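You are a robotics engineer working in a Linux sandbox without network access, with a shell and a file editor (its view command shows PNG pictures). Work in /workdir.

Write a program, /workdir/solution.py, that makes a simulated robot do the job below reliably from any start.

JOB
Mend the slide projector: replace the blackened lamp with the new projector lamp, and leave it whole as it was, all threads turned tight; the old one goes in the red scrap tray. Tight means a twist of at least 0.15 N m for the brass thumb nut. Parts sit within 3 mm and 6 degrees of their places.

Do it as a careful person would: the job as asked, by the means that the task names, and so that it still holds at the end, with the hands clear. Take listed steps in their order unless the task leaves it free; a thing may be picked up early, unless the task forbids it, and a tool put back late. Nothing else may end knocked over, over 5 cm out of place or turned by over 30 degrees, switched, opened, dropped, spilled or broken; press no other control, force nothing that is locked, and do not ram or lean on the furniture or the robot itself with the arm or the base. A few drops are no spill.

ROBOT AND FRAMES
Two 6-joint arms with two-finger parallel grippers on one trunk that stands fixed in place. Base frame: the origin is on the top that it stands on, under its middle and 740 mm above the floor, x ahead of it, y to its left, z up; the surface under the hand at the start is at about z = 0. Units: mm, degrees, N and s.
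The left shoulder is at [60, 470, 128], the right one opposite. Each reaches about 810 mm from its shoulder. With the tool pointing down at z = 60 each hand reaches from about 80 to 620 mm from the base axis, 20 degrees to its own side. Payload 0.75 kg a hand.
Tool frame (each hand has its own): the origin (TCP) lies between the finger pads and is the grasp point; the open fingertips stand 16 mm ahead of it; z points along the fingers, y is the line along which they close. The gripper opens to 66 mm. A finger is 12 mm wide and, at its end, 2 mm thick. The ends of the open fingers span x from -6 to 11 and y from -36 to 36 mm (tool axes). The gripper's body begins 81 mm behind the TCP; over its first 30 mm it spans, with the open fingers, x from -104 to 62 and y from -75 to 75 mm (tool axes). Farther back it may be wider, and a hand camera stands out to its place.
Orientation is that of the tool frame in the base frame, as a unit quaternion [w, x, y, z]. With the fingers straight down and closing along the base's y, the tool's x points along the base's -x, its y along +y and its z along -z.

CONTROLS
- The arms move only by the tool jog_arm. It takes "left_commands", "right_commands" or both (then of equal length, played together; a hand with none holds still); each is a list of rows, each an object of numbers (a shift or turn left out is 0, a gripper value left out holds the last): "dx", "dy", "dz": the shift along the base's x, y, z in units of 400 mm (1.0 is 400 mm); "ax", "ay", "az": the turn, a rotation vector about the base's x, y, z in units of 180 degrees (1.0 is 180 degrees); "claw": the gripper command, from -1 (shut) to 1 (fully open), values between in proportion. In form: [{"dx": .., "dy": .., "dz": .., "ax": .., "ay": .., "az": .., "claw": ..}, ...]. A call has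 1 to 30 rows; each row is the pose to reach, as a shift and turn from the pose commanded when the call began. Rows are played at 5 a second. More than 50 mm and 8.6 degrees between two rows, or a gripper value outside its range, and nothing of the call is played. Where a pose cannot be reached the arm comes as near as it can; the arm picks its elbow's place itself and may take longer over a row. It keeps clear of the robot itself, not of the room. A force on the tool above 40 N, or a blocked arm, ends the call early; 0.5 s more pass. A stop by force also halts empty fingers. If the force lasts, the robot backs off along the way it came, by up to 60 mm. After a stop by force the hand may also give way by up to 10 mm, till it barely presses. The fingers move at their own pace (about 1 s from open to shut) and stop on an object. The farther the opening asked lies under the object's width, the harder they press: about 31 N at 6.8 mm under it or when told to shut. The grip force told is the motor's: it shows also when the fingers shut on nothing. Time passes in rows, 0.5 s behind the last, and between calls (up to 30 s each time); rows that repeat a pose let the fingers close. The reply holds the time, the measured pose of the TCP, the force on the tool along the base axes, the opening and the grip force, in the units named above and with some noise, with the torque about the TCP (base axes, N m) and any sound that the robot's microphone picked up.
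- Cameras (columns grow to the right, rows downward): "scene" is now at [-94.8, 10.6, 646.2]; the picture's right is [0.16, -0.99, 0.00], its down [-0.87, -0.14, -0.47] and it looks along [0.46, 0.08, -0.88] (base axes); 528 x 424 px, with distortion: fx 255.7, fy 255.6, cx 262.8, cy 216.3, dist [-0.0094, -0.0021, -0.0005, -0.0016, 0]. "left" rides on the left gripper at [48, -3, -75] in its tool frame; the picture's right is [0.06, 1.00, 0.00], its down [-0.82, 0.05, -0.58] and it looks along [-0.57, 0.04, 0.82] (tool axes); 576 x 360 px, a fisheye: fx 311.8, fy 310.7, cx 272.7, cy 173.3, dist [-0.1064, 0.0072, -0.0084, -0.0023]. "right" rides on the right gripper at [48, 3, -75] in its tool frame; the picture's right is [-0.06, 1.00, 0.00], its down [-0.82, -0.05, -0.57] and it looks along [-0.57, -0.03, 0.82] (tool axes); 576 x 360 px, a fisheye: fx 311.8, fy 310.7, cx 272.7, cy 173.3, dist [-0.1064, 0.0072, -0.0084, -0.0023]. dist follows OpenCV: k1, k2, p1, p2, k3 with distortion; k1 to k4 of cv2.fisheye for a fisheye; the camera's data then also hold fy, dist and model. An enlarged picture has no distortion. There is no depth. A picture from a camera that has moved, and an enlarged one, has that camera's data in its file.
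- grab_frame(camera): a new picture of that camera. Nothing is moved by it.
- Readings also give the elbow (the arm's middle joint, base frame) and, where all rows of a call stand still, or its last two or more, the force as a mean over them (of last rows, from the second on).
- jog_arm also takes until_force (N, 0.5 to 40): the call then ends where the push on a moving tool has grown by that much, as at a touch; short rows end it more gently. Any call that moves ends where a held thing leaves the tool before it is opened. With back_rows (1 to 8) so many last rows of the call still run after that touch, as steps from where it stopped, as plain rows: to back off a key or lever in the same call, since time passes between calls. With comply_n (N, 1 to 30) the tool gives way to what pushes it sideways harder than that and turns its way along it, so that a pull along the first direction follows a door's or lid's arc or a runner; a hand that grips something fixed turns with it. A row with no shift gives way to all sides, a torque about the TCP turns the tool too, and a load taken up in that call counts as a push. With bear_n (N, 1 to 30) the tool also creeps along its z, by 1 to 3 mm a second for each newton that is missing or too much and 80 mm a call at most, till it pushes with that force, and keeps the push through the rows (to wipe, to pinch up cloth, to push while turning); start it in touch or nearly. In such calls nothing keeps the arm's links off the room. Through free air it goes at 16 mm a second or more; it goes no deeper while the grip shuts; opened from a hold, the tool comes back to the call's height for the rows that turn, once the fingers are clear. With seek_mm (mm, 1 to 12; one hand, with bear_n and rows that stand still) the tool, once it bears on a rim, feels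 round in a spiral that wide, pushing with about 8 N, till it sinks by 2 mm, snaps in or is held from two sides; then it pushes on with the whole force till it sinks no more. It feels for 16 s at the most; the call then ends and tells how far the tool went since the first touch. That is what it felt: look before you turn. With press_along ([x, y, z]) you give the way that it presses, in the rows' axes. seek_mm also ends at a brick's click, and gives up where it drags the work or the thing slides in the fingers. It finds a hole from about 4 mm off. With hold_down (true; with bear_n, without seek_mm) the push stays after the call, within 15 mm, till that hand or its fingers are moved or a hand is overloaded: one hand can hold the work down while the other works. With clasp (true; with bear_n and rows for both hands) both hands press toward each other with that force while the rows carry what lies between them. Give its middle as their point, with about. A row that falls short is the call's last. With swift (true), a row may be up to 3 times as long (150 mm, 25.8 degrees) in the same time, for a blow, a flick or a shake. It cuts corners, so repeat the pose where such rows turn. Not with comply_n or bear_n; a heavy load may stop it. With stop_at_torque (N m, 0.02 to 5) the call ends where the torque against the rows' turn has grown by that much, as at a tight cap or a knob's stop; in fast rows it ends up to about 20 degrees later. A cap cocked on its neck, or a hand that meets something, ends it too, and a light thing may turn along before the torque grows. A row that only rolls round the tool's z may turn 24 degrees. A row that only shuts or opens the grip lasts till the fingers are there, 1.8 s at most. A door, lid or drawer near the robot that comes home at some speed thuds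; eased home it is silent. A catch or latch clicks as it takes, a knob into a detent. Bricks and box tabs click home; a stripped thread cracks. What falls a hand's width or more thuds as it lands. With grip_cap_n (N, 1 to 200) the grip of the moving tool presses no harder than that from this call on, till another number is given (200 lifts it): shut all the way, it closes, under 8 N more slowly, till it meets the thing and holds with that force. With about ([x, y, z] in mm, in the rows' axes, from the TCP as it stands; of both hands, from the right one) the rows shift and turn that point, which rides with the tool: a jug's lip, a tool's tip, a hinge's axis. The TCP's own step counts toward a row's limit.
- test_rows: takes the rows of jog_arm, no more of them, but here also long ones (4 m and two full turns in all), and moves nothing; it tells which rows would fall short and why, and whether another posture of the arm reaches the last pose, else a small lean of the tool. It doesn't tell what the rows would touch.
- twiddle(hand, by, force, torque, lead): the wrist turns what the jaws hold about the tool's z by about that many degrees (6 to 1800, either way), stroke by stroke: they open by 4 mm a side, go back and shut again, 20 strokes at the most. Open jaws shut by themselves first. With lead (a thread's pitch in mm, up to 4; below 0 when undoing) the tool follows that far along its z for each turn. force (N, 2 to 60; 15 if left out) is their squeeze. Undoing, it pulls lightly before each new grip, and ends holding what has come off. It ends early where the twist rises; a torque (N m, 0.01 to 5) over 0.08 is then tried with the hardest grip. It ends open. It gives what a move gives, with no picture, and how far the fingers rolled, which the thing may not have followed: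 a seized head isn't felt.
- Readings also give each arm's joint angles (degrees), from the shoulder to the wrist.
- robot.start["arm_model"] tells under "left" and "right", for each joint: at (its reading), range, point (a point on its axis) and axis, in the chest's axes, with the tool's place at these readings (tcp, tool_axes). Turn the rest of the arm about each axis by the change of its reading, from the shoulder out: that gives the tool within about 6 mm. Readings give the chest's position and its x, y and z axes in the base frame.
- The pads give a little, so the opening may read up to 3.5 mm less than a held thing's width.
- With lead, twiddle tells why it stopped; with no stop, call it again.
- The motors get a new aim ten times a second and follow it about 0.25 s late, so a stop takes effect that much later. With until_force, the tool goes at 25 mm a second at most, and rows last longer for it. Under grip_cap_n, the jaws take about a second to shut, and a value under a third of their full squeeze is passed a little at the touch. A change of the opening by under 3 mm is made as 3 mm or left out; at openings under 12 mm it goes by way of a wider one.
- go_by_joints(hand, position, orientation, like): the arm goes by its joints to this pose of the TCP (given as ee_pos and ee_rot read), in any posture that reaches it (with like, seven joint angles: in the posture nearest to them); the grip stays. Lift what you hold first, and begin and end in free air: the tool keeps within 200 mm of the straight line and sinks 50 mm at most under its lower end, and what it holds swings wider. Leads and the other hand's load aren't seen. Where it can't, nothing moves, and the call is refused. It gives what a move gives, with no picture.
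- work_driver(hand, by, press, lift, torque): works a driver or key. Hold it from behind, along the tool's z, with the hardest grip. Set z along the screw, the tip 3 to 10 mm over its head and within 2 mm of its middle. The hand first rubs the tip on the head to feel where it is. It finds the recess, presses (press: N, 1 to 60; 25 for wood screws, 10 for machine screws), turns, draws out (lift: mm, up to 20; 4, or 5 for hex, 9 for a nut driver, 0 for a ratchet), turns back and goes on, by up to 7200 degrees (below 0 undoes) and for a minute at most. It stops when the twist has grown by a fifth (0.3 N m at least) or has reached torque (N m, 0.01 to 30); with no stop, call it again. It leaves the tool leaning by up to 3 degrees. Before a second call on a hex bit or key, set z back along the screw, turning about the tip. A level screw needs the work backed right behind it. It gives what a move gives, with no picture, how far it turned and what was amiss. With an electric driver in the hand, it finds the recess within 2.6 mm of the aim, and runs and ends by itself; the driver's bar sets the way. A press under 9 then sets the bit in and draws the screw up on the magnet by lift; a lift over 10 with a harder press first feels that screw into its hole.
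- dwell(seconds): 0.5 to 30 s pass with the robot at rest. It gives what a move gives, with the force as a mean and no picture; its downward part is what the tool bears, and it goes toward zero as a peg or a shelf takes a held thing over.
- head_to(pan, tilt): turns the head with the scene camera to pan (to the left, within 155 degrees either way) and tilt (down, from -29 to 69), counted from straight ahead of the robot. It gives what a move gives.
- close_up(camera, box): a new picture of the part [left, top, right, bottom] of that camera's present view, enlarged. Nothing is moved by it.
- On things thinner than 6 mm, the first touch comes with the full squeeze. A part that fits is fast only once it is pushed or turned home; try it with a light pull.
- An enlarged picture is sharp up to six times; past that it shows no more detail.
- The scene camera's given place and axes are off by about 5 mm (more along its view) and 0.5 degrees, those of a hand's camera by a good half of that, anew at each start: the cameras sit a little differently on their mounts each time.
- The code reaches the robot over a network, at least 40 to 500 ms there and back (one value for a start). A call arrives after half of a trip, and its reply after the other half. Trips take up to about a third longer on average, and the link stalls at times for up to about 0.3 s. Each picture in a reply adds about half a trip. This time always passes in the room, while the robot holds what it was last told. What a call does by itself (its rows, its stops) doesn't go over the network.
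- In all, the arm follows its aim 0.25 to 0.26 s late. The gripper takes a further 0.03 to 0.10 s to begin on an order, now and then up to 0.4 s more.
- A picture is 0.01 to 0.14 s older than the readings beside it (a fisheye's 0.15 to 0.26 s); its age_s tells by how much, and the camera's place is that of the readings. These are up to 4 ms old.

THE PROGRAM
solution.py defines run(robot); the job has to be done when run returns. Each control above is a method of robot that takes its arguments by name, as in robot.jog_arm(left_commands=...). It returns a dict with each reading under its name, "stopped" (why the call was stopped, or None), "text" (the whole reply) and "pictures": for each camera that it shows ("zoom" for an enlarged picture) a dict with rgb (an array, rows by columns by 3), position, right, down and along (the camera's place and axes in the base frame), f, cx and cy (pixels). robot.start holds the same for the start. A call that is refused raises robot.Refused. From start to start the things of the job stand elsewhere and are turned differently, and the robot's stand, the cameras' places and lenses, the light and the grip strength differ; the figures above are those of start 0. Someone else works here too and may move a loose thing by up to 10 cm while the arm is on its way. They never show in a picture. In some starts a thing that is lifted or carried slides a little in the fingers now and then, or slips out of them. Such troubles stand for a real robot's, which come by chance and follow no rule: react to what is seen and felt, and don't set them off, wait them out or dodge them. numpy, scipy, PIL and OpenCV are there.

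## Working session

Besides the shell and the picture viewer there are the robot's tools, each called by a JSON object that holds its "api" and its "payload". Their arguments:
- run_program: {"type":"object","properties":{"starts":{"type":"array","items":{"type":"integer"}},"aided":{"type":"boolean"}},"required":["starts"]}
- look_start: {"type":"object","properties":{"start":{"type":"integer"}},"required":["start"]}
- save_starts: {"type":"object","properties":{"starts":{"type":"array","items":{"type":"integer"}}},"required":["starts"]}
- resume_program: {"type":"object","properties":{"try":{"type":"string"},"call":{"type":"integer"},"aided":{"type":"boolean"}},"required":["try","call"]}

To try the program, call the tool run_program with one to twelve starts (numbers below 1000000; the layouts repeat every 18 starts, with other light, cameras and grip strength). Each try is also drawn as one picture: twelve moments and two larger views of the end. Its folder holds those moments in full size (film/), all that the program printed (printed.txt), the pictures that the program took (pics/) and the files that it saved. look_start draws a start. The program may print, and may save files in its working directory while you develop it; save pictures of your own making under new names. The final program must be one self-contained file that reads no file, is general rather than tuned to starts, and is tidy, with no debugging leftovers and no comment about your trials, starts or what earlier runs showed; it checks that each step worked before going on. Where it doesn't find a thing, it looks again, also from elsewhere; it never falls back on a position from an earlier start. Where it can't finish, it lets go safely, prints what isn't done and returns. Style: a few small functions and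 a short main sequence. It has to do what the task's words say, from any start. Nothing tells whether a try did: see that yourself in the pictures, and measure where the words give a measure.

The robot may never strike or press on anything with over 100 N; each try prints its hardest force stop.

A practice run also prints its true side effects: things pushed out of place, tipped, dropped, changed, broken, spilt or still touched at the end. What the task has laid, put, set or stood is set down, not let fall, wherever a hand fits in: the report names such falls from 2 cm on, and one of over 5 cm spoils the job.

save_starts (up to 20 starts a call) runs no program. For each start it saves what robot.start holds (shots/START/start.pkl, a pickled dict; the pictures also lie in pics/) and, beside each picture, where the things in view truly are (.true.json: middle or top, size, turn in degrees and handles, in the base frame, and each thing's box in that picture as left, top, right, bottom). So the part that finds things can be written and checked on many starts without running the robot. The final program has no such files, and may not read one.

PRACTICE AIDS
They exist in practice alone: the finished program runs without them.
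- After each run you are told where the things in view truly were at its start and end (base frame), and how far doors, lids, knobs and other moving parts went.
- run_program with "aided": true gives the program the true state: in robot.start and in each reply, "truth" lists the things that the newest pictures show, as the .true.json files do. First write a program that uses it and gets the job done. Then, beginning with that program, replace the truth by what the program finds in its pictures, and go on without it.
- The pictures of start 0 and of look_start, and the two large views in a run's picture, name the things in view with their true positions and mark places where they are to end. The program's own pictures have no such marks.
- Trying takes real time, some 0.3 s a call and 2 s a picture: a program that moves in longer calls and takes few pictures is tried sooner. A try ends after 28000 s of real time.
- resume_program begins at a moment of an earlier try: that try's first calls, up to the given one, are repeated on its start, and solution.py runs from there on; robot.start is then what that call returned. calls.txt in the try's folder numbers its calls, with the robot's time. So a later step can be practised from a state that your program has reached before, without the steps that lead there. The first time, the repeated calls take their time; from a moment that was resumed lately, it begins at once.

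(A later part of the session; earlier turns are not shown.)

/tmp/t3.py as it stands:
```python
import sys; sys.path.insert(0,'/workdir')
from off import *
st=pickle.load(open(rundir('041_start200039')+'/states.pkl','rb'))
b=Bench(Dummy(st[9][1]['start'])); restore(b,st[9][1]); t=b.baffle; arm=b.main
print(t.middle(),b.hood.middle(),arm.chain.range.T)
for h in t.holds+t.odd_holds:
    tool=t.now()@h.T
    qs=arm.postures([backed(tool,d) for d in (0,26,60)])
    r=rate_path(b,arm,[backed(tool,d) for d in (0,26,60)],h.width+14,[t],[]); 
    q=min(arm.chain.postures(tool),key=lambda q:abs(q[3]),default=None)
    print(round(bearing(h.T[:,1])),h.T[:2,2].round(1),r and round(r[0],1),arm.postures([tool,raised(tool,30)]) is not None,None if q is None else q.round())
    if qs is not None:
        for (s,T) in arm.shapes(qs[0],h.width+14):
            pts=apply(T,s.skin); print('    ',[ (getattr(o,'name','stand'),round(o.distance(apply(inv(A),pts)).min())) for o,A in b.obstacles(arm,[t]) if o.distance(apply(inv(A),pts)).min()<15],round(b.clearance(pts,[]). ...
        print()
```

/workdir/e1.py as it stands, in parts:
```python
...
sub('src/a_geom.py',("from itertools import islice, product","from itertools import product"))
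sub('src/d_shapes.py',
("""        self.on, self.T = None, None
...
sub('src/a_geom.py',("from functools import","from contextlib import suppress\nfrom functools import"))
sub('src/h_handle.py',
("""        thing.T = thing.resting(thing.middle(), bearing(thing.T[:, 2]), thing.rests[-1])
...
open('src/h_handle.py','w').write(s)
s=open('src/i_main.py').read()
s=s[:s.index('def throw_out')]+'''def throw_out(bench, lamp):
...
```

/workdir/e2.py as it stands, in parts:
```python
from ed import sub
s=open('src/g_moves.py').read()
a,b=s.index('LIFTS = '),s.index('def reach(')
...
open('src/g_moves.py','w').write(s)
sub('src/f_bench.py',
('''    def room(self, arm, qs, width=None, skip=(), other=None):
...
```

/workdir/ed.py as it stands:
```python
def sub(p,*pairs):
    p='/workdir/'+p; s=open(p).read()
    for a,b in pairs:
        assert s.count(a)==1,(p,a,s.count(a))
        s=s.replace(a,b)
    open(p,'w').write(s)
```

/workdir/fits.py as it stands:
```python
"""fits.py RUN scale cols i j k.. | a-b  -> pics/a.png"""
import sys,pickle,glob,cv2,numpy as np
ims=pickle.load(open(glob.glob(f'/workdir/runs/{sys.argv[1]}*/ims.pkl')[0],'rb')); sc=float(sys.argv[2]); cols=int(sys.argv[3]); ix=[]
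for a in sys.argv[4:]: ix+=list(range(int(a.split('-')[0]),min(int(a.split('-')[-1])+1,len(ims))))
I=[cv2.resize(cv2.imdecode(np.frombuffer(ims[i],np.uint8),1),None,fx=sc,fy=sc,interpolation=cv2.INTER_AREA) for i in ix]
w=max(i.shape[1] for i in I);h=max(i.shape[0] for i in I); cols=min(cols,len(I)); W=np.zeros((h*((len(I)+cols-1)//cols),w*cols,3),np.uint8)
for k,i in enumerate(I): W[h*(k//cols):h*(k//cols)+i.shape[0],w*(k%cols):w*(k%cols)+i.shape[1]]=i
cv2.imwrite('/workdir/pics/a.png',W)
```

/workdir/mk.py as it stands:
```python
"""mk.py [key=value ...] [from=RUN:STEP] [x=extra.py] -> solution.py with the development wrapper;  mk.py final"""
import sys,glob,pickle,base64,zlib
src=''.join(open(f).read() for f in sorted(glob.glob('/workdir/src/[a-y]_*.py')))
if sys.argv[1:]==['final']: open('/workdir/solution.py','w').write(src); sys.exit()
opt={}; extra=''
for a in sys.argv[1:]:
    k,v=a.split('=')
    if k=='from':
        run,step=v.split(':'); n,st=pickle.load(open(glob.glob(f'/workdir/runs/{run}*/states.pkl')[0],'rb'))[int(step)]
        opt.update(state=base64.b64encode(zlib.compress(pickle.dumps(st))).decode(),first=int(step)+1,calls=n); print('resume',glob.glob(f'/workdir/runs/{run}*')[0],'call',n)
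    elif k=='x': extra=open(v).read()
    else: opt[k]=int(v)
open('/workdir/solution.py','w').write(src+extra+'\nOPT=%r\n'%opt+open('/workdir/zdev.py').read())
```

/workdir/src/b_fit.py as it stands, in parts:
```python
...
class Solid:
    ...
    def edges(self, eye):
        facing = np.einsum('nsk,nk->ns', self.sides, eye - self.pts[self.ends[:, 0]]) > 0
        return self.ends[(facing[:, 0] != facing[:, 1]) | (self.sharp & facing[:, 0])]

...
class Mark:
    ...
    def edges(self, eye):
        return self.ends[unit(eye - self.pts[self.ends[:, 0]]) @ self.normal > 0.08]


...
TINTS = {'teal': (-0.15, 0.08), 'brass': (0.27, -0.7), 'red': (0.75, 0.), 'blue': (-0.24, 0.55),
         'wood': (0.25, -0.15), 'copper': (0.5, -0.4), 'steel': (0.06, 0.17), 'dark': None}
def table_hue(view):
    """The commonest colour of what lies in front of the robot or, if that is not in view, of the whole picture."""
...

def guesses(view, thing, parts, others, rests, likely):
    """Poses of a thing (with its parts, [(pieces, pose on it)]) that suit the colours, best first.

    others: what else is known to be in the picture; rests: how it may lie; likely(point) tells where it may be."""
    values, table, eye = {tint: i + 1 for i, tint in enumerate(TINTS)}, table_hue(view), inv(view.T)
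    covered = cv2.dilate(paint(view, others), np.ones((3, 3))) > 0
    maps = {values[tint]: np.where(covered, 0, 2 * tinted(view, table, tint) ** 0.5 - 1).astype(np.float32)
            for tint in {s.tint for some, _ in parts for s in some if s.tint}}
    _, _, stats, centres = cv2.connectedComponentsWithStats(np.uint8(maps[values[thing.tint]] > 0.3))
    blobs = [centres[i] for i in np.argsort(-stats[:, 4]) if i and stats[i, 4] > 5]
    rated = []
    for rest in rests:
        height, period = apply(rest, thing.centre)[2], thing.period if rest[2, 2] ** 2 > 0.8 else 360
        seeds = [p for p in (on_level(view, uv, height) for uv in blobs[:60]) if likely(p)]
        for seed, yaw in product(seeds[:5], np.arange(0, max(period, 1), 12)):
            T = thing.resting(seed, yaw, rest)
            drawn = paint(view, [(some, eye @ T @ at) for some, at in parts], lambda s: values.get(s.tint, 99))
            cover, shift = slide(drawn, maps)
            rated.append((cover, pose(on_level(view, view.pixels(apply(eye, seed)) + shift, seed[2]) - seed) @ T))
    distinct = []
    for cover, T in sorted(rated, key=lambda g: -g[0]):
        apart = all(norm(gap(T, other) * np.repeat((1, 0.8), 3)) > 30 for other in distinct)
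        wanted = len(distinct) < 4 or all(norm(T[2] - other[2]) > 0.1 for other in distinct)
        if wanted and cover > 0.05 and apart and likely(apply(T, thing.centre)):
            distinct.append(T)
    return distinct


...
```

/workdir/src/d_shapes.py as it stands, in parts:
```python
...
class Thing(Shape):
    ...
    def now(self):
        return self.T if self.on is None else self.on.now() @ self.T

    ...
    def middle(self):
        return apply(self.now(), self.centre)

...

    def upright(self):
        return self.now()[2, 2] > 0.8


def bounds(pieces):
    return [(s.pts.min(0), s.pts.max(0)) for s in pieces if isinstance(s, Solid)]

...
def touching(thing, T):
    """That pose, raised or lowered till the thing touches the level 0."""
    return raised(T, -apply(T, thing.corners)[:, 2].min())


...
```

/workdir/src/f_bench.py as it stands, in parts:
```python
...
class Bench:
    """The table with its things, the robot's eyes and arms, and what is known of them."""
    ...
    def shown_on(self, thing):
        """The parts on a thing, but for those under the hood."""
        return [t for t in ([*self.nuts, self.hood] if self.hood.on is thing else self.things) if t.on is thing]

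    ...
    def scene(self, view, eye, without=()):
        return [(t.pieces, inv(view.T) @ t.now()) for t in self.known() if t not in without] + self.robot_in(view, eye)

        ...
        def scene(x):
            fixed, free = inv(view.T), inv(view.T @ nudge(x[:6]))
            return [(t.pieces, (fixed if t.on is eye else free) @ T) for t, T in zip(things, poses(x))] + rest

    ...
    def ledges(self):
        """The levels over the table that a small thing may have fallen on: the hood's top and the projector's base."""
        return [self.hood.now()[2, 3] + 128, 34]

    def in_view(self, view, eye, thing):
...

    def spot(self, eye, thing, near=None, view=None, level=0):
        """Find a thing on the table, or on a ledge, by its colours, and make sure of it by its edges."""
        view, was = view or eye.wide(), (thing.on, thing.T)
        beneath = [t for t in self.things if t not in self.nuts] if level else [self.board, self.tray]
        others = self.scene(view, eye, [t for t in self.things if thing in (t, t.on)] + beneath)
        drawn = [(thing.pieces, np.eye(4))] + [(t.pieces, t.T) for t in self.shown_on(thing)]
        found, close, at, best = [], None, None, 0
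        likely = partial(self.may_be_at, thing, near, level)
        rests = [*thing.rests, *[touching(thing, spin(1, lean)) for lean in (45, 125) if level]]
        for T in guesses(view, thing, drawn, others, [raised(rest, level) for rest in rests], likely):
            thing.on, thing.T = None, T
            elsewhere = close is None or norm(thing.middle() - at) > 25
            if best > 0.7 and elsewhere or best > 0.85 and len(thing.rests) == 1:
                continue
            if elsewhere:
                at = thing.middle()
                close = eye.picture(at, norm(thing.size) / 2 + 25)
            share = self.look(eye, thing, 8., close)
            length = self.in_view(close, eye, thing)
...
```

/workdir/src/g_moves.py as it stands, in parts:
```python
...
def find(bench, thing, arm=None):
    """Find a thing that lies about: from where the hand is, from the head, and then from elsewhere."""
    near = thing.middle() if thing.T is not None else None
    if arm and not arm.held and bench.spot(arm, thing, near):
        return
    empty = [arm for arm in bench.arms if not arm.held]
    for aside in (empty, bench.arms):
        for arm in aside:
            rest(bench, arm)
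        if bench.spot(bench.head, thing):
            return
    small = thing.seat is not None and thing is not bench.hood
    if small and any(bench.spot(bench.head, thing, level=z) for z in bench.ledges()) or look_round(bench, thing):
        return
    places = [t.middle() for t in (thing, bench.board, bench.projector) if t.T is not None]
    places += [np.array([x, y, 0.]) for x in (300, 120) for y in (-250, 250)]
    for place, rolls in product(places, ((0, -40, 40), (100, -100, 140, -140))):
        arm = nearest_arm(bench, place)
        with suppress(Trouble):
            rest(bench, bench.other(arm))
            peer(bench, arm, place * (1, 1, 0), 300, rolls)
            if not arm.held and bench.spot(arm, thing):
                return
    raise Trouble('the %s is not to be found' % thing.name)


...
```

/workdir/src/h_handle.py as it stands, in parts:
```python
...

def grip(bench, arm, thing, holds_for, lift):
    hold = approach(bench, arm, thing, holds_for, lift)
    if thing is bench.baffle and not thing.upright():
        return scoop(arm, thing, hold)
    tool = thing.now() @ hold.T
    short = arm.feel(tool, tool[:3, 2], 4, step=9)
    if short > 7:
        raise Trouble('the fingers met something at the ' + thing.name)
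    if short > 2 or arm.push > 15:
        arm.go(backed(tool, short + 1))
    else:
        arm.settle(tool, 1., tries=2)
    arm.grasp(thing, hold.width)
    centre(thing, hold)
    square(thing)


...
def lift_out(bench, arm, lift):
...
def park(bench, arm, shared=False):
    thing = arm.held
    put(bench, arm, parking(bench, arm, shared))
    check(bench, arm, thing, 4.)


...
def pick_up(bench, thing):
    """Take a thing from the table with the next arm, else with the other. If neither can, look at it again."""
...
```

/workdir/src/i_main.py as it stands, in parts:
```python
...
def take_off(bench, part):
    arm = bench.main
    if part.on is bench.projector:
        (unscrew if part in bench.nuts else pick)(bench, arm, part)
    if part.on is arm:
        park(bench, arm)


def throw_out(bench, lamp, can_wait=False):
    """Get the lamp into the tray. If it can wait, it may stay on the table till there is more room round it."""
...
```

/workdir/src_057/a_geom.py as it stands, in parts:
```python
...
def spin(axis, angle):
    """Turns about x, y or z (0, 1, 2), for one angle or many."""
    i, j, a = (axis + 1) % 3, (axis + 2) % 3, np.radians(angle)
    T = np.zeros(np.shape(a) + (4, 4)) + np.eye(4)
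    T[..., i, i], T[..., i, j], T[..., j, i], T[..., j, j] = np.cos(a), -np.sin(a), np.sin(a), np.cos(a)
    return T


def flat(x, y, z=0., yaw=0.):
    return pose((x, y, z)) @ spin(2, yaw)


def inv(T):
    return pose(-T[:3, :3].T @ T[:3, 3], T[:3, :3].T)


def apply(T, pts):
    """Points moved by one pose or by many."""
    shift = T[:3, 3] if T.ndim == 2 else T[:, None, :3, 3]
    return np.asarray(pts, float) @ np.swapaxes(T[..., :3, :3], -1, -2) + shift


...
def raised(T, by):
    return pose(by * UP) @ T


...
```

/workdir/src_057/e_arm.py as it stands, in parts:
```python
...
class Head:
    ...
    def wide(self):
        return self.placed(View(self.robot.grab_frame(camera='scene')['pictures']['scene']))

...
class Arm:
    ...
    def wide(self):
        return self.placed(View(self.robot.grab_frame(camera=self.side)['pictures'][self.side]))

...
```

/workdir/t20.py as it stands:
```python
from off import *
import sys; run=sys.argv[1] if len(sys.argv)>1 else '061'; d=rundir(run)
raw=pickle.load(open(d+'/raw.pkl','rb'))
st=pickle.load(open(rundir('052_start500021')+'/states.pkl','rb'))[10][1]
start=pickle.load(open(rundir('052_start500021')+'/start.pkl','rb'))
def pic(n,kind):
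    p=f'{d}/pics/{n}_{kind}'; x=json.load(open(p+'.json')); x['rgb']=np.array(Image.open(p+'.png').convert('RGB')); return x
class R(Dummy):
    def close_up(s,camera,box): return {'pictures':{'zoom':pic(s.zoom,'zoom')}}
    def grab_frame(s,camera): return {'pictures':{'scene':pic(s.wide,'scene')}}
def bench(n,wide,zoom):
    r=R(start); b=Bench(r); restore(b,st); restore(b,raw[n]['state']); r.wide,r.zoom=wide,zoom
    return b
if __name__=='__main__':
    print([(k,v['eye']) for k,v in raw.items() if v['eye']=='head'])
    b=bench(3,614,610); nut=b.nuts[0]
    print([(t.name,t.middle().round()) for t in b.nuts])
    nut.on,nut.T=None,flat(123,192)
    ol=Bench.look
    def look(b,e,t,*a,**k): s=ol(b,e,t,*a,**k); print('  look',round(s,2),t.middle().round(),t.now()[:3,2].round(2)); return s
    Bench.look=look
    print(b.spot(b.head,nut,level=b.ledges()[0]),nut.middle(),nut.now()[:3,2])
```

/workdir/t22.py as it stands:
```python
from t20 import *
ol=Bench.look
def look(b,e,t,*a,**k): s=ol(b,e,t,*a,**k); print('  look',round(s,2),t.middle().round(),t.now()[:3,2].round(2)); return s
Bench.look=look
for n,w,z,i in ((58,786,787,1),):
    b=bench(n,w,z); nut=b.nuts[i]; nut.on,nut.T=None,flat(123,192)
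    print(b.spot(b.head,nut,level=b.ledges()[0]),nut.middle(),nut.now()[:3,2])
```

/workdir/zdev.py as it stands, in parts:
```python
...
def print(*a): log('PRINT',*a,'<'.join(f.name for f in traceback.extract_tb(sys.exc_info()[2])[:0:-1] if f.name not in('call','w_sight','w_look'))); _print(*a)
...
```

```bash
cd /workdir && python3 - <<'E'
from ed import sub
sub('src/d_shapes.py',('''    def upright(self):
        return self.now()[2, 2] > 0.8
''','''    def upright(self):
        return self.now()[2, 2] > 0.8

    def on_table(self):
        return self.on is None and apply(self.T, self.corners)[:, 2].min() < 15
'''))
sub('src/h_handle.py',('''    grip(bench, arm, thing, holds_for, lift)
    place, depth = thing.now(), apply(thing.T, thing.centre)[2]
    lift_out(bench, arm, lift)
    if apply(thing.T, thing.centre)[2] > depth + 6 and apply(place, thing.corners)[:, 2].min() < 15:
''','''    from_table = thing.on_table()
    grip(bench, arm, thing, holds_for, lift)
    place, depth = thing.now(), apply(thing.T, thing.centre)[2]
    lift_out(bench, arm, lift)
    if from_table and apply(thing.T, thing.centre)[2] > depth + 6:
'''))
sub('src/i_main.py',('''    arm = bench.main
    if part.on is bench.projector:
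        (unscrew if part in bench.nuts else pick)(bench, arm, part)
    if part.on is arm:
        park(bench, arm)
''','''    if part.on is bench.projector:
        (unscrew if part in bench.nuts else pick)(bench, bench.main, part)
    elif part.on is None and not part.on_table():
        pick_up(bench, part)
    if part.on in bench.arms:
        park(bench, part.on, shared=part.on is not bench.main)
'''))
E
sed -n 120,335p src/e_arm.py
```

```text
        self.lens = View(robot.start['pictures'][side])
        self.mount, self.aim = inv(self.read) @ self.lens.T, self.read

    # -- where it is

    def take_in(self, reply):
        s = self.side
        w, x, y, z = reply[s + '_ee_rot']
        self.width, self.push = reply[s + '_gripper_width'], reply[s + '_force'][2]
        self.torque = np.array(reply[s + '_ft_torque'])
        self.q = np.array(reply[s + '_joint angles'])[self.chain.real] * self.chain.sense
        self.set_reading(pose(reply[s + '_ee_pos'], Rotation.from_quat([x, y, z, w]).as_matrix()))

    def set_reading(self, T):
        self.read, self.q = T, self.chain.near(T, self.q)

    def load(self):
        return self.held.weight if self.held else 0.

    def links(self, q, x=None, load=None):
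        """The true poses of tool, upper arm and forearm at the read joint angles q."""
        x = self.belief[self.side] if x is None else x
        bend = (x[12:18] + x[18:24] * (self.load() if load is None else load)) * self.chain.rises(q) / np.radians(300)
        q = q + x[:6] + x[6:12] * np.sin(np.radians(q - (60, 0, 90, 0, 90, 0))) + bend
        return nudge(x[24:30]) @ np.array(self.chain.links(q))

    def now(self):
        return self.links(self.q)[0]

    def camera(self, x=None):
        """The camera's true pose in the tool's frame."""
        return self.mount @ nudge((self.belief[self.side] if x is None else x)[30:])

    def shapes(self, q=None, width=None):
        """Its fingers, hand and links with their poses."""
        tool, upper, fore = self.links(self.q if q is None else q)
        half = (self.width if width is None else width) / 2
        fingers = [(FINGERS[s], tool @ pose((0, s * half, 0))) for s in FINGERS]
        return fingers + [(HAND, tool), (FOREARM, fore), (UPPER_ARM, upper)]

    def joints_for(self, goal, q):
        """The joint angles, near q, to be read when the tool truly is at goal; None if out of reach."""
        for _ in range(3):
            q = self.chain.solve(moved(self.chain.tool(q), gap(self.links(q)[0], goal)), q)
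            if q is None:
                return None
        return q

    def posture(self, goal, near=None):
        """Joint angles for goal that leave some room to the joints' ends and to the wrist's dead point, or None."""
        q = min(self.chain.postures(goal), key=lambda q: abs(q[3]), default=None) if near is None else near
        q = None if q is None else self.joints_for(goal, q)
        if q is None or any(np.abs(q - bad).max() <= 12 for bad in self.barred):
            return None
        roomy = np.all(np.abs(q - self.chain.range.T).min(0) > (8, 2, 6, 8, 1.5, 8)) and abs(q[4]) > 14
        return q if roomy and (near is None or np.abs(q - near).max() < 70) else None

    def postures(self, goals):
        """The same for poses that the tool passes one after the other; None unless it reaches all."""
        qs = []
        for goal in goals:
            qs.append(self.posture(goal, qs[-1] if qs else None))
            if qs[-1] is None:
                return None
        return np.array(qs)

    # -- moving

    def call(self, name, aim, **arguments):
        """A move to a new commanded pose. Tells whether a twist that was asked for has ended it."""
        reply = getattr(self.robot, name)(**arguments)
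        self.take_in(reply)
        self.snapped, stopped = 'snap' in reply['text'], reply['stopped']
        self.aim = self.chain.tool(self.q + self.lag(self.q, self.load(), 0)) if stopped else aim
        if self.held and self.width < self.span - 5:
            lose(self.release(None))
        if stopped and 'stop_at_torque' not in arguments:
            raise Trouble('the %s arm was stopped: %s' % (self.side, stopped))
        return bool(stopped)

    def aimed(self):
        """The joint angles of the commanded pose."""
        return self.chain.near(self.aim, self.q)

    def rows(self, steps, width=None, **options):
        """Play shifts and turns of the commanded pose; the jaws get their order with the first."""
        rows = [dict(zip(('dx', 'dy', 'dz', 'ax', 'ay', 'az'), (s / np.repeat((400, 180), 3)).tolist())) for s in steps]
        if width is not None:
            rows[0]['claw'] = float(np.clip(width / 33 - 1, -1, 1))
        return self.call('jog_arm', moved(self.aim, steps[-1]), **{self.side + '_commands': rows}, **options)

    def jaws(self, width, **options):
        self.rows([np.zeros(6)], width, **options)

    def go(self, goal, pace=25.):
        """Straight to goal, `pace` mm a row, allowing for the joints' friction."""
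        start, end = self.q, self.joints_for(goal, self.q)
        if end is None or np.abs(end - start).max() > 100:
            raise Trouble('the %s arm does not reach' % self.side)
        self.slid = np.sign(end - start) * (np.abs(end - start) > 0.06)
        back, ahead, wanted = (self.lag(end, self.load(), sign) for sign in (-1, 1, self.slid))
        lead = np.where(self.slid, wanted, np.clip(self.aimed() - start, back, np.maximum(ahead, back)))
        way = gap(self.aim, self.chain.tool(end + lead))
        n = int(np.clip(np.ceil(max(norm(way[:3]) / pace, norm(way[3:]) / 6)), 1, 30))
        slack = gap(self.aim, self.chain.tool(start + lead)) * (n > 1) * (norm(self.aimed() - start - lead) < 3)
        self.rows([slack + (way - slack) * (i + 1) / n for i in range(n)])

    def adapt(self):
        """After a move through free air: learn how far the joints that were to move trail their aim."""
        self.lag.learn(self.q, self.load(), self.slid, self.aimed() - self.q)

    def settle(self, goal, within=0.6, point=TIPS, tries=5):
        """Go on correcting till that point of the tool is within so many mm of its place."""
        for _ in range(tries):
            if norm((apply(self.now(), point) - apply(goal, point)) @ goal[:3, :3] * (1, 1, 0.4)) < within:
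                break
            self.go(goal)
            self.adapt()

    def feel(self, goal, way, give, beyond=0., step=2.5):
        """Step along `way` to goal and beyond, till something keeps the tool `give` mm behind.

        Returns how far goal still is."""
        short = lambda: (goal - self.now())[:3, 3] @ way
        aim = short()
        while short() - aim < give and aim > -beyond:
            aim = max(aim - step, -beyond)
            self.go(pose(-aim * way) @ goal, step)
            if self.snapped or self.push > 15:
                break
        return short()

    def press(self, force):
        """Bear down by so many more newtons; each soft joint takes its share, so that the tool does not tilt."""
        give = -0.0143 * force * self.chain.rises(self.q)
        self.rows([gap(self.aim, self.chain.tool(self.aimed() + give))] * 2)

    def swing(self, end):
        """To these joint angles, all joints moving evenly; piece by piece where the robot refuses the whole way."""
        first, middle, last = self.chain.tool(np.linspace(self.q, end, 3))[:, :3, 3]
        steady = not self.held or wrist_keeps_bent(self.q, end) or norm(last - first) < 40
        try:
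            if steady and norm(middle - (first + last) / 2) < 150:
                return self.by_joints(end)
        except self.robot.Refused:
            if np.abs(end - self.q).max() < 25:
                self.go(self.links(end)[0], 15)
                if np.abs(end - self.q).max() > 4:
                    raise Trouble('the %s arm is in its own way' % self.side)
                return
        self.swing((self.q + end) / 2)
        self.swing(end)

    def by_joints(self, end):
        self.slid = np.where(np.abs(end - self.q) > 1, np.sign(end - self.q), 0)
        end = np.clip(end + self.lag(end, self.load(), self.slid), *(self.chain.range + (0.3, -0.3)).T)
        if self.held and wrist_keeps_bent(self.q, end):
            self.carry(end)
        aim = self.chain.tool(end)
        x, y, z, w = Rotation.from_matrix(aim[:3, :3]).as_quat()
        self.call('go_by_joints', aim, hand=self.side, position=aim[:3, 3].tolist(), orientation=[w, x, y, z],
                  like=np.insert(end * self.chain.sense, 2, 0).tolist())
        self.adapt()

    def carry(self, end):
        """Lead the aim to these joint angles so slowly that a thing which slips out is not flung away."""
        start = self.aimed()
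        tools = self.chain.tool(np.linspace(start, end, 11))
        tenth = np.array([gap(a, b) for a, b in zip(tools, tools[1:])]).reshape(-1, 2, 3)
        n = int(max(10 * (np.linalg.norm(tenth, axis=2) / (14, 6)).max(), np.abs(end - start).max() / 6)) + 1
        for tools in np.array_split(self.chain.tool(np.linspace(start, end, n + 1)[1:]), n // 28 + 1):
            self.rows([gap(self.aim, T) for T in tools])

    def roll(self, by, ahead, width, **options):
        """Set the jaws, then turn the wrist about the tool's z and go so far along it."""
        n, z = int(abs(by) / 23) + 1, self.aim[:3, 2]
        return self.rows([np.r_[z * ahead, z * by] * i / n for i in range(n + 1)], width, **options)

    def twist(self, by):
        """Turn the wrist on a little and rest. Returns the torque against the turn."""
        z = self.aim[:3, 2]
        self.rows([np.r_[0, 0, 0, z * by]] * 4)
        return -self.torque @ z

    # -- holding

    def grasp(self, thing, width):
        """Shut the jaws on a thing, and check by their width that it is between them."""
        self.jaws(0, grip_cap_n=thing.squeeze)
        self.jaws(0)
        if not width - 5 < self.width < width + 3:
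            self.jaws(width + 14)
            raise Trouble('the fingers missed the %s' % thing.name)
        self.held, self.span = thing, self.width
        thing.put_at(thing.now(), self)

    def release(self, onto):
        thing, self.held = self.held, None
        thing.put_at(thing.now(), onto)
        return thing

    # -- its camera

    def placed(self, view):
        """A view's pose(x) is the camera's true pose if the arm's group of the belief is x."""
        self.set_reading(view.T @ inv(self.mount))
        q, load = self.q, self.load()
        view.pose = lambda x: self.links(q, x, load)[0] @ self.camera(x)
        view.T = view.pose(self.belief[self.side])
        return view

    def wide(self):
        return self.placed(View(self.robot.grab_frame(camera=self.side)['pictures'][self.side]))

    def picture(self, point, radius):
        return self.placed(enlarged(self.robot, self.side, self.lens, self.now() @ self.camera(), point, radius))
```

```bash
cd /workdir && grep -n "spot" fake*.py; sed -i 's/def spot(\([a-z]*\),eye,t,near=None,view=None)/def spot(\1,eye,t,near=None,view=None,level=0)/' fake*.py; grep -n "spot" fake*.py; python3 mk.py final && python3 unused.py; awk 'length>120' solution.py | wc -l; cp final_057.py solution.py; nproc
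```

```text
fake.py:37:Bench.spot=lambda *a,**k:True
fake3.py:12:def spot(b,eye,t,near=None,view=None):
fake3.py:22:Bench.spot=spot
fake.py:37:Bench.spot=lambda *a,**k:True
fake3.py:12:def spot(b,eye,t,near=None,view=None,level=0):
fake3.py:22:Bench.spot=spot
long spot 29
default never changed throw_out can_wait
243 functions
0
2
```

```bash
cd /workdir && cat fake3.py | head -50; (time timeout 500 python3 fake3.py 'range(2)' 0 3 7 11) 2>&1 | tail -20
```

```text
"""Dry run with random slips: fake3.py 'range(3)' layouts.."""
from fake import *
G['choose']=oc; G['way']=ow
S={}
oj=Kin.jog_arm
def jog(s,**kw):
    r=oj(s,**kw); k='left' if 'left_commands' in kw else 'right'; a=s.b.arms[k=='right']
    if a.held and len(kw[k+'_commands'])>2 and S['n']<3 and S['R'].uniform()<float(os.environ.get('P',.03)) and a.held.middle()[2]>60:
        S['n']+=1; s.w[k]=0.; S['fell'][a.held]=1; S['log'].append(f"slip {a.held.name[:5]}@{S['step']}"); return s.reply()
    return r
Kin.jog_arm=jog
def spot(b,eye,t,near=None,view=None,level=0):
    if S.get('fell',{}).pop(t,0):
        R=S['R']; p0=t.middle()
        for n in range(300):
            p=p0+np.r_[R.normal(0,15+n/2,2),0]; rest=t.rests[0]; yaw=bearing(t.T[:,0 if t.upright() else 2])+R.normal(0,25)
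            if len(t.rests)>1 and R.uniform()<.6: rest=t.rests[R.integers(1,len(t.rests))]; yaw=R.uniform(0,360)
            T=t.resting(p,yaw,rest); pts=apply(T,t.skin)
            if b.clearance(pts,b.stand+[(o,o.now()) for o in b.known() if o is not t]).min()>1 and b.on_map(b.to_wall,p)>10: break
        t.T=T; S['log'].append(f"{t.middle()[:2].round()}{T[2,2]:.1f}")
    return True
Bench.spot=spot
N={}
op=park
def park_(*a,**k): N['park']=N.get('park',0)+1; return op(*a,**k)
G['park']=park_
G['print']=lambda *a: S['log'].append(str(a[-1])[:45]) if 'not where' not in str(a[-1]) else None
def one(i,seed):
    r=Kin(i); r.want=23.4; r.Refused=type('R',(Exception,),{}); tb=truebench(i); b=r.b=Bench(r)
    S.update(n=0,R=np.random.default_rng(seed*100+i),fell={},log=[]); N.clear(); t0=time.time()
    for a in b.arms: a.lag.gains[:]=0
    for t,u in zip(b.things,tb.things): t.T=u.T
    res='ok'
    for S['step'],(what,f,args) in enumerate(steps_of(b)):
        def g(b,*a):
            if not any(x.held for x in b.arms): r.want=23.4
            return f(b,*a)
        if not attempt(b,g,args,4): res='FAIL '+what; r.Refused=None; pickle.dump(b,open(f'/tmp/f3_{i}_{seed}.pkl','wb')); break
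    import builtins; builtins.print(i,seed,res,'parks',N.get('park'),'t',round(time.time()-t0),list(dict.fromkeys(S['log'])) if res!='ok' or os.environ.get('V') else len(S['log']),flush=True)
if __name__=='__main__':
    for i in sys.argv[2:]:
        for seed in eval(sys.argv[1]): one(int(i),seed)
0 0 ok parks 7 t 15 6
0 1 ok parks 5 t 10 0
3 0 ok parks 6 t 18 1
3 1 ok parks 7 t 21 4
7 0 ok parks 5 t 13 4
7 1 ok parks 5 t 13 1
11 0 ok parks 8 t 15 4
11 1 ok parks 7 t 16 2

real	2m0.676s
user	2m1.703s
sys	0m0.068s
```

```bash
cd /workdir && python3 - <<'E'
from ed import sub
sub('src/f_bench.py',('''    def spot(self, eye, thing, near=None, view=None, level=0):
        """Find a thing on the table, or on a ledge, by its colours, and make sure of it by its edges."""
        view, was = view or eye.wide(), (thing.on, thing.T)
        beneath = [t for t in self.things if t not in self.nuts] if level else [self.board, self.tray]
        others = self.scene(view, eye, [t for t in self.things if thing in (t, t.on)] + beneath)
        drawn = [(thing.pieces, np.eye(4))] + [(t.pieces, t.T) for t in self.shown_on(thing)]
        found, close, at, best = [], None, None, 0
        likely = partial(self.may_be_at, thing, near, level)
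        rests = [*thing.rests, *[touching(thing, spin(1, lean)) for lean in (45, 125) if level]]
        for T in guesses(view, thing, drawn, others, [raised(rest, level) for rest in rests], likely):
''','''    def by_colours(self, view, eye, thing, level, likely):
        """Poses of a thing on that level that suit a picture's colours. On a ledge it may also lean on something."""
        beneath = [t for t in self.things if t not in self.nuts] if level else [self.board, self.tray]
        others = self.scene(view, eye, [t for t in self.things if thing in (t, t.on)] + beneath)
        drawn = [(thing.pieces, np.eye(4))] + [(t.pieces, t.T) for t in self.shown_on(thing)]
        rests = [*thing.rests, *[touching(thing, spin(1, lean)) for lean in (45, 125) if level]]
        return guesses(view, thing, drawn, others, [raised(rest, level) for rest in rests], likely)

    def spot(self, eye, thing, near=None, view=None, level=0):
        """Find a thing on the table, or on a ledge, by its colours, and make sure of it by its edges."""
        was, likely = (thing.on, thing.T), partial(self.may_be_at, thing, near, level)
        found, close, at, best = [], None, None, 0
        for T in self.by_colours(view or eye.wide(), eye, thing, level, likely):
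'''))
E
python3 t22.py 062 | tail -1; (echo; echo "OPT_SEED=2"; cat xledge.py) > /tmp/xd.py && python3 mk.py raw=1 tries=4 from=052_start500021:10 x=/tmp/xd.py
```

```text
True [179.87 197.71 179.55] [-0.  0.  1.]
resume /workdir/runs/052_start500021 call 519
```

{"api": "resume_program", "payload": {"try": "052_start500021", "call": 519, "aided": true}}

```text
start 500021: the program ran to its end; ended at 912 s after 165 calls; force stops 0; side effects: none; picture: runs/063_start500021/film.png
truly, at the start (base frame, mm): slide projector middle [160.0, 110.0, 87.0], turned -81.0 degrees; lamp hood middle [150.0, 176.0, 107.0], turned -81.0 degrees; new projector lamp middle [177.0, -152.0, 16.0], turned -74.0 degrees; brass thumb nut middle [112.0, 170.0, 178.0], turned -81.0 degrees; brass thumb nut middle [187.0, 181.0, 178.0], turned -81.0 degrees; scrap top [226.0, 348.0, 4.0], turned -114.0 degrees; red scrap tray middle [226.0, 348.0, 15.0], turned -114.0 degrees; spare lamp parts board middle [233.0, -308.0, 11.0], turned -79.0 degrees; projector leaflet middle [550.0, 386.0, 133.0], turned -98.0 degrees
truly, at the end (base frame, mm): slide projector middle [160.0, 110.0, 87.0], turned -81.0 degrees; lamp hood middle [151.0, 175.0, 107.0], turned -82.0 degrees; brass thumb nut middle [69.0, 184.0, 12.0], turned -92.0 degrees; brass thumb nut middle [336.0, 142.0, 16.0], turned 9.0 degrees; blackened lamp middle [212.0, 344.0, 20.0], turned 141.0 degrees; scrap top [226.0, 348.0, 4.0], turned -114.0 degrees; red scrap tray middle [226.0, 348.0, 15.0], turned -114.0 degrees; projector leaflet middle [550.0, 386.0, 133.0], turned -98.0 degrees; spare lamp parts board middle [233.0, -308.0, 11.0], turned -79.0 degrees
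Trouble: the thumb nut is not where it should be
Trouble: the thumb nut does not get into the hand
Trouble: the thumb nut does not get into the hand
Trouble: the thumb nut does not get into the hand
Not done: t, t, t
```

```bash
cd /workdir && cp final_057.py solution.py; grep -n "LAID\|TRUTH\|TESTOK\|PRINT\|FIT\|->" runs/063_start500021/log.txt | cut -c1-200 | sed -n 7,36p; python3 fits.py 063_start500021 0.6 4 3 5 6 7 8 9 10 11
```

```text
31:LAID [121. 193. 180.] [([118.0, 195.0, 178.0], -99.0, 47), ([336.0, 142.0, 16.0], 9.0, 0)]
32:PRINT Trouble: the thumb nut is not where it should be lose<lay
42:  FIT3 h sight<find_again<recover 0.72 n723 0.1s cam [-1.3 -0.1  1.7  0.   0.1 -0.1] | thumb nut 0.37 [-0.2  2.2  0.3  0.6 -3.3 -0. ] | hood 0.88 [-0.5  0.1  0.2 -0.1 -0.  -0.3]
43:  FIT4 h sight<find_again<recover 0.74 n689 0.1s cam [-1.6 -0.1  1.6  0.1  0.2 -0.1] | thumb nut 0.39 [-1.2 -0.1 -0.2  0.2  1.1  0. ] | hood 0.89 [-0.5  0.1  0.2 -0.1 -0.  -0.3]
44:  FIT5 h look<spot<find 0.51 n134 1.4s  | thumb nut 0.65 [ 2.1  0.2  1.1 -1.4  1.6 -1.6]
45:   -> thumb nut [123.2 193.9 180.2] axis [ 0.75  0.33 -0.57] yaw -156 err [-5.2  1.1 -2.2] tilt [47, 0]
46:  FIT6 h look<spot<find 0.52 n124 0.9s  | thumb nut 0.61 [-2.1 -1.7  1.5 -0.6 -1.4  0.7]
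47:   -> thumb nut [124.6 198.  172.3] axis [0.97 0.   0.26] yaw 0 err [-6.6 -3.   5.7] tilt [47, 0]
48:  FIT7 h look<spot<find 0.39 n88 1.2s  | thumb nut 0.51 [ 3.  -0.4 -1.8 -1.3  1.3 -1. ]
49:   -> thumb nut [130.1 199.  177.3] axis [-0.47 -0.53  0.71] yaw -132 err [-12.1  -4.    0.7] tilt [47, 0]
50:  FIT8 h look<spot<find 0.54 n89 1.1s  | thumb nut 0.66 [ 2.4 -0.5 -1.   1.9  1.1  2.1]
51:   -> thumb nut [131.1 195.4 177.3] axis [-0.69 -0.15  0.71] yaw -168 err [-13.1  -0.4   0.7] tilt [47, 0]
52:  FIT9 h look<spot<find 0.44 n131 1.2s  | thumb nut 0.56 [ 6.2 -0.9  1.7  0.4 -2.1  0.3]
53:   -> thumb nut [128.7 196.5 177.3] axis [ 0.  0. -1.] yaw 180 err [-10.7  -1.5   0.7] tilt [47, 0]
54:  FIT10 h look<spot<find 0.41 n94 1.1s  | thumb nut 0.57 [ 2.6 -0.7 -1.6  0.4  0.4  0.3]
55:   -> thumb nut [123.2 192.5 177.3] axis [0. 0. 1.] yaw 0 err [-5.2  2.5  0.7] tilt [47, 0]
56:  FIT11 h look<spot<find 0.35 n110 0.8s  | thumb nut 0.46 [-4.9  1.7 -0.5 -3.2 -4.6  3.3]
57:   -> thumb nut [131.1 196.2 173.5] axis [-0.81  0.59  0.  ] yaw 144 err [-13.1  -1.2   4.5] tilt [47, 0]
59:  FIT12 l look<spot<find 0.60 n62 1.4s  | thumb nut 0.77 [ 8.   2.9  0.1  4.4  1.7 -0.6]
60:   -> thumb nut [ 254.8 -247.2   10.5] axis [-0.3   0.92  0.26] yaw 108 err [ 81.2 389.2   5.5] tilt [47, 0]
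61:  FIT13 l look<spot<find 0.41 n94 1.7s  | thumb nut 0.56 [ 8.   2.3 -0.   3.6  1.6 -1. ]
62:   -> thumb nut [ 250.4 -232.5   11.7] axis [ 0.31 -0.95  0.  ] yaw -72 err [ 85.6 374.5   4.3] tilt [47, 0]
63:  FIT14 l look<spot<find 0.38 n106 0.9s  | thumb nut 0.43 [ 8.1 -4.2  4.3  0.6 -2.2 -0.7]
64:   -> thumb nut [ 249.  -242.3   10.5] axis [0.94 0.2  0.26] yaw 12 err [ 87.  384.3   5.5] tilt [47, 0]
65:  FIT15 l look<spot<find 0.52 n50 1.3s  | thumb nut 0.64 [11.3  9.8 -2.8 -1.   3.2  5.6]
66:   -> thumb nut [ 261.2 -232.6   10.5] axis [-0.78 -0.57  0.26] yaw -144 err [ 74.8 374.6   5.5] tilt [47, 0]
67:  FIT16 l look<spot<find 0.37 n70 1.7s  | thumb nut 0.44 [-14.2  -4.8  -0.2   0.   -0.3  -0.4]
68:   -> thumb nut [ 244.5 -212.4   15.5] axis [0. 0. 1.] yaw 0 err [ 91.5 354.4   0.5] tilt [47, 0]
69:  FIT17 l look<spot<find 0.40 n81 1.5s  | thumb nut 0.51 [ 6.3 -2.8  3.8 -1.2  1.5  0.2]
70:   -> thumb nut [ 249.7 -223.1   15.5] axis [ 0.  0. -1.] yaw 180 err [ 86.3 365.1   0.5] tilt [47, 0]
```

View /workdir/pics/a.png

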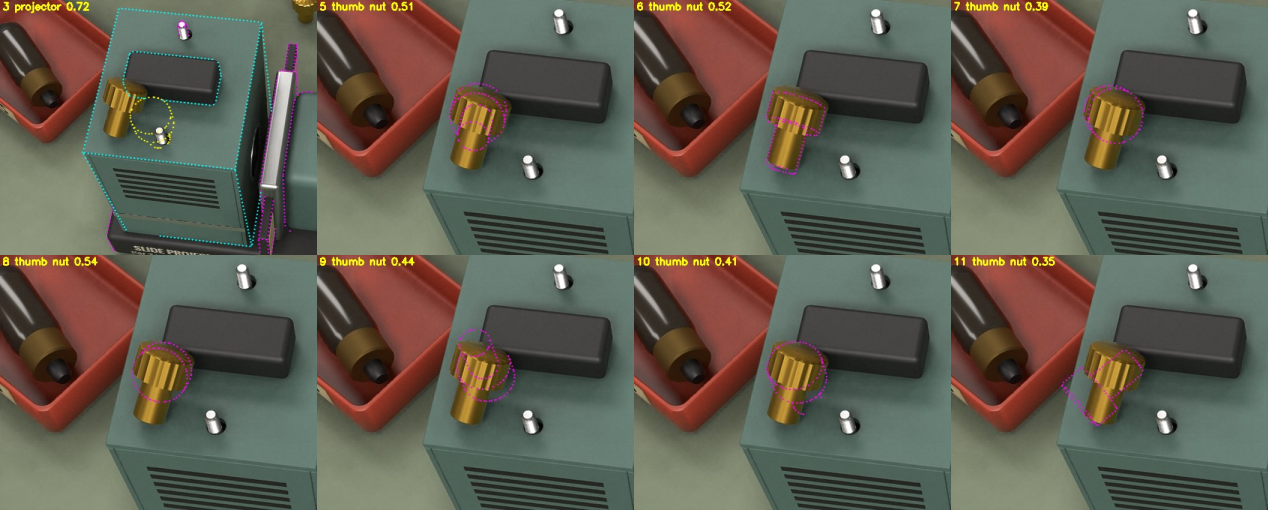

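```bash
cd /workdir && python3 - <<'E'
from ed import sub
sub('src/f_bench.py',('''        """The levels over the table that a small thing may have fallen on: the hood's top and the projector's base."""
        return [self.hood.now()[2, 3] + 128, 34]
''','''        """The middles of what else a small thing may have fallen on: the hood's top and the projector's base."""
        return [apply(self.hood.now(), (0, 0, 128)), apply(self.projector.now(), (66, 0, 34))]
'''),
('''    def by_colours(self, view, eye, thing, level, likely):
        """Poses of a thing on that level that suit a picture's colours. On a ledge it may also lean on something."""
        beneath = [t for t in self.things if t not in self.nuts] if level else [self.board, self.tray]
        others = self.scene(view, eye, [t for t in self.things if thing in (t, t.on)] + beneath)
        drawn = [(thing.pieces, np.eye(4))] + [(t.pieces, t.T) for t in self.shown_on(thing)]
        rests = [*thing.rests, *[touching(thing, spin(1, lean)) for lean in (45, 125) if level]]
        return guesses(view, thing, drawn, others, [raised(rest, level) for rest in rests], likely)

    def spot(self, eye, thing, near=None, view=None, level=0):
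        """Find a thing on the table, or on a ledge, by its colours, and make sure of it by its edges."""
        was, likely = (thing.on, thing.T), partial(self.may_be_at, thing, near, level)
        found, close, at, best = [], None, None, 0
        for T in self.by_colours(view or eye.wide(), eye, thing, level, likely):
''','''    def by_colours(self, view, eye, thing, ledge, likely):
        """Poses of a thing that suit a picture's colours. A ledge is seen enlarged; there the thing may also lean."""
        table, rests, beneath = table_hue(view), thing.rests, [self.board, self.tray]
        if ledge is not None:
            view, beneath = eye.picture(ledge, 135), [t for t in self.things if t not in self.nuts]
            rests = [raised(T, ledge[2]) for T in (*rests, *[touching(thing, spin(1, lean)) for lean in (45, 125)])]
        others = self.scene(view, eye, [t for t in self.things if thing in (t, t.on)] + beneath)
        drawn = [(thing.pieces, np.eye(4))] + [(t.pieces, t.T) for t in self.shown_on(thing)]
        return guesses(view, table, thing, drawn, others, rests, likely)

    def spot(self, eye, thing, near=None, view=None, ledge=None):
        """Find a thing on the table, or on a ledge, by its colours, and make sure of it by its edges."""
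        likely = partial(self.may_be_at, thing, near, 0 if ledge is None else ledge[2])
        was, found, close, at, best = (thing.on, thing.T), [], None, None, 0
        for T in self.by_colours(view or eye.wide(), eye, thing, ledge, likely):
'''))
sub('src/b_fit.py',('def guesses(view, thing, parts, others, rests, likely):','def guesses(view, table, thing, parts, others, rests, likely):'),
('''    others: what else is known to be in the picture; rests: how it may lie; likely(point) tells where it may be."""
    values, table, eye = {tint: i + 1 for i, tint in enumerate(TINTS)}, table_hue(view), inv(view.T)
''','''    table: the table's colour; others: what else is known to be in the picture; rests: how the thing may lie;
    likely(point) tells where it may be."""
    values, eye = {tint: i + 1 for i, tint in enumerate(TINTS)}, inv(view.T)
'''))
sub('src/g_moves.py',('any(bench.spot(bench.head, thing, level=z) for z in bench.ledges())','any(bench.spot(bench.head, thing, ledge=p) for p in bench.ledges())'))
E
sed -i 's/level=0/ledge=None/' fake3.py
ls runs/063_start500021/pics | grep png | sort -n | sed -n 1,14p | tr '\n' ' '
cat > t23.py <<'E'
import t20
from t20 import *
ol=Bench.look
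def look(b,e,t,*a,**k): s=ol(b,e,t,*a,**k); print('  look',round(s,2),t.middle().round(),t.now()[:3,2].round(2)); return s
Bench.look=look
import time
def go(n,w,z0,z,i):
    b=bench(n,w,z0); nut=b.nuts[i]; nut.on,nut.T=None,flat(123,192)
    op=b.head.picture
    def picture(p,r): b.robot.zoom=z0 if r>100 else z; return op(p,r)
    b.head.picture=picture; t=time.time()
    print(b.spot(b.head,nut,ledge=b.ledges()[0]),nut.middle(),nut.now()[:3,2],time.time()-t)
if __name__=='__main__':
  for a in sys.argv[2:]: go(*eval(a))
E
```

```text
571_zoom.png 575_zoom.png 578_zoom.png 589_zoom.png 598_scene.png 608_zoom.png 609_zoom.png 610_scene.png 611_scene.png 612_scene.png 613_zoom.png 614_scene.png 616_scene.png 617_scene.png 
```

```bash
cd /workdir && python3 t23.py 063 "(5,612,609,613,0)"; python3 t23.py 061 "(3,614,611,610,0)" "(35,854,849,855,1)"; python3 t23.py 062 "(58,786,779,787,1)"
```

```text
  look 0.53 [125. 197. 172.] [0.97 0.   0.26]
  look 0.79 [121. 193. 181.] [ 0.69 -0.17  0.7 ]
  look 0.5 [123. 194. 180.] [ 0.75  0.33 -0.57]
  look 0.54 [132. 196. 177.] [-0.65 -0.29  0.71]
  look 0.45 [130. 197. 177.] [ 0.  0. -1.]
  look 0.4 [124. 193. 177.] [0. 0. 1.]
  look 0.39 [132. 194. 173.] [-0.67  0.74  0.  ]
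True [121.25 193.41 181.24] [ 0.69 -0.17  0.7 ] 5.931752443313599
  look 0.89 [120. 193. 176.] [-0.98 -0.17  0.01]
  look 0.56 [117. 191. 180.] [-0.82  0.   -0.57]
  look 0.54 [115. 191. 177.] [-0.65 -0.29  0.71]
  look 0.51 [111. 194. 177.] [-0.35 -0.61  0.71]
  look 0.52 [116. 194. 177.] [ 0.  0. -1.]
  look 0.51 [111. 189. 177.] [0. 0. 1.]
  look 0.44 [118. 194. 172.] [ 0.88 -0.39  0.26]
True [119.56 192.71 175.64] [-0.98 -0.17  0.01] 5.9370598793029785
  look 0.87 [180. 206. 176.] [-0.51 -0.36  0.78]
  look 0.56 [175. 202. 180.] [ 0.66  0.48 -0.57]
  look 0.62 [183. 202. 177.] [-0.71  0.    0.71]
  look 0.56 [178. 209. 177.] [-0.22 -0.67  0.71]
  look 0.5 [185. 209. 177.] [ 0.  0. -1.]
  look 0.49 [174. 202. 177.] [0. 0. 1.]
  look 0.45 [189. 212. 173.] [-0.81 -0.59  0.  ]
  look 0.49 [180. 214. 172.] [ 0.1  -0.96  0.26]
True [180.39 206.38 175.77] [-0.51 -0.36  0.78] 7.0666632652282715
  look 0.6 [189. 204. 177.] [-0.57 -0.42  0.71]
  look 0.59 [183. 200. 180.] [ 0.66  0.48 -0.57]
  look 0.97 [180. 198. 180.] [-0.  0.  1.]
  look 0.47 [190. 200. 177.] [-0.71  0.    0.71]
  look 0.56 [183. 200. 173.] [0.81 0.59 0.  ]
  look 0.53 [192. 205. 177.] [ 0.  0. -1.]
  look 0.38 [193. 211. 172.] [-0.48 -0.84  0.26]
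True [179.79 197.65 179.67] [-0.  0.  1.] 6.2036452293396
```

```bash
cd /workdir && sed -n 1,60p fake.py; cat t16.py t17.py
```

```text
"""Kinematic dry run of the planner on the saved layouts."""
from t3 import *
import dev,traceback
class Kin(Fake):
    def __init__(s,i):
        super().__init__(i); s.n=0; s.b=None
        s.ch={k:Chain(s.start,k) for k in('left','right')}
        s.q={k:np.array(s.start[k+'_joint angles'])[s.ch[k].real]*s.ch[k].sense for k in s.ch}
        s.aim={k:s.ch[k].tool(s.q[k]) for k in s.ch}; s.w={k:66. for k in s.ch}; s.swings=0
    def reply(s):
        r={'stopped':None,'text':'snap'}; s.n+=1
        for k,c in s.ch.items():
            T=c.tool(s.q[k]); x,y,z,w=Rotation.from_matrix(T[:3,:3]).as_quat()
            r.update({k+'_ee_pos':T[:3,3],k+'_ee_rot':[w,x,y,z],k+'_force':[0,0,0],k+'_ft_torque':[0,0,0],k+'_gripper_width':s.w[k],k+'_joint angles':np.insert(s.q[k]*c.sense,2,0)})
        return r
    def jog_arm(s,**kw):
        k='left' if 'left_commands' in kw else 'right'; rows=kw[k+'_commands']; A=s.aim[k]; prev=np.zeros(6)
        assert 1<=len(rows)<=30
        for r in rows:
            v=np.array([r['dx']*400,r['dy']*400,r['dz']*400,r['ax']*180,r['ay']*180,r['az']*180])
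            assert norm((v-prev)[:3])<50; prev=v
            s.aim[k]=moved(A,v); s.q[k]=s.ch[k].near(s.aim[k],s.q[k]);  s.q[k]=s.ch[k].near(s.aim[k],s.q[k])
            if 'claw' in r: s.w[k]=max((r['claw']+1)*33,s.want if r['claw']==-1 else 0)
        return s.reply()
    def go_by_joints(s,hand,position,orientation,like):
        s.q[hand]=np.array(like)[s.ch[hand].real]*s.ch[hand].sense; s.aim[hand]=s.ch[hand].tool(s.q[hand]); s.swings+=1; return s.reply()
G=dev.__dict__
og=Arm.grasp
def grasp(a,t,w): a.robot.want=w; return og(a,t,w)
Arm.grasp=grasp
Arm.adapt=lambda a:None
of=Arm.feel
Arm.feel=lambda a,goal,way,give,beyond=0,step=0:(a.go(goal),0)[1]
Bench.look=lambda *a,**k:1.
Bench.sight=lambda *a,**k:None
Bench.sight_fingers=lambda *a,**k:None
Bench.spot=lambda *a,**k:True
Head.wide=lambda h:h.lens
G['tighten']=lambda *a:1
osn=spin_nut
def sn(arm,nut,by,**k): osn(arm,nut,by,**k); return True
G['spin_nut']=sn
oc=choose; LOG=[]
def choose_(options,rate,what,*a):
    n=[0]; best=[-99]
    def r(o):
        n[0]+=1; x=rate(o)
        if x: best[0]=max(best[0],x[0])
        return x
    try: return oc(options,r,what,*a)
    finally:
        if -99<best[0]<0 and n[0]>8: LOG.append(f'{what[:24]}:{n[0]}/{best[0]:.0f}')
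G['choose']=choose_
ow=way
def way_(b,a,e,want,trials):
    t=time.time(); r=ow(b,a,e,want,trials)
    if r and want<7: LOG.append(f'way{want}/{len(r)}/{time.time()-t:.0f}s')
    return r
G['way']=way_
def dry(i,draw=False):
from fake3 import *
import builtins
ims=[]
for f in sys.argv[1:]:
    b=pickle.load(open(f'/tmp/f3_{f}.pkl','rb')); im=np.ascontiguousarray(plan_picture(b)); im=cv2.resize(im,None,fx=1.3,fy=1.3); cv2.putText(im,f,(5,15),0,.5,(255,255,255)); ims.append(im)
    builtins.print(f,b.main.side,[(t.name[:5],t.middle().round().tolist(),t.now()[:3,2].round(1).tolist(),getattr(t.on,'side','')) for t in b.things if t.on is not b.projector and t is not b.board])
sheet(ims,'pics/a.png',3)
from fake3 import *
import builtins; P=builtins.print
for f in sys.argv[1:]:
    b=pickle.load(open(f'/tmp/f3_{f}.pkl','rb')); arm=[a for a in b.arms if a.held][0]; t=arm.held
    P(f,arm.side,t.name,'inhand',t.T.round(2),'q',arm.q.round(),arm.barred)
    shared=arm is not b.main
    lie=laid(b,t); P('tool in lie',(lie@inv(t.T)).round(2))
    shapes=b.obstacles(arm)+b.reserved; P('reserved',len(b.reserved))
    near,arms=(np.array([300,0]),(arm,*b.arms)) if shared else (b.projector.now()[:3,3],(arm,))
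    sp=bare_spots(b,near,arms,np.sort(t.size)[1]/2,shapes); P('spots',len(sp))
    n=0
    for place in parking(b,arm,shared):
        n+=1; tool=place@inv(t.T); r=rate_path(b,arm,[tool,raised(tool,45)],skip=[t],width=arm.span)
        if n<6 or r: P(place[:3,3].round(),tool[:3,2].round(1),r and r[0])
        if n>60: break
    P('n',n)
```

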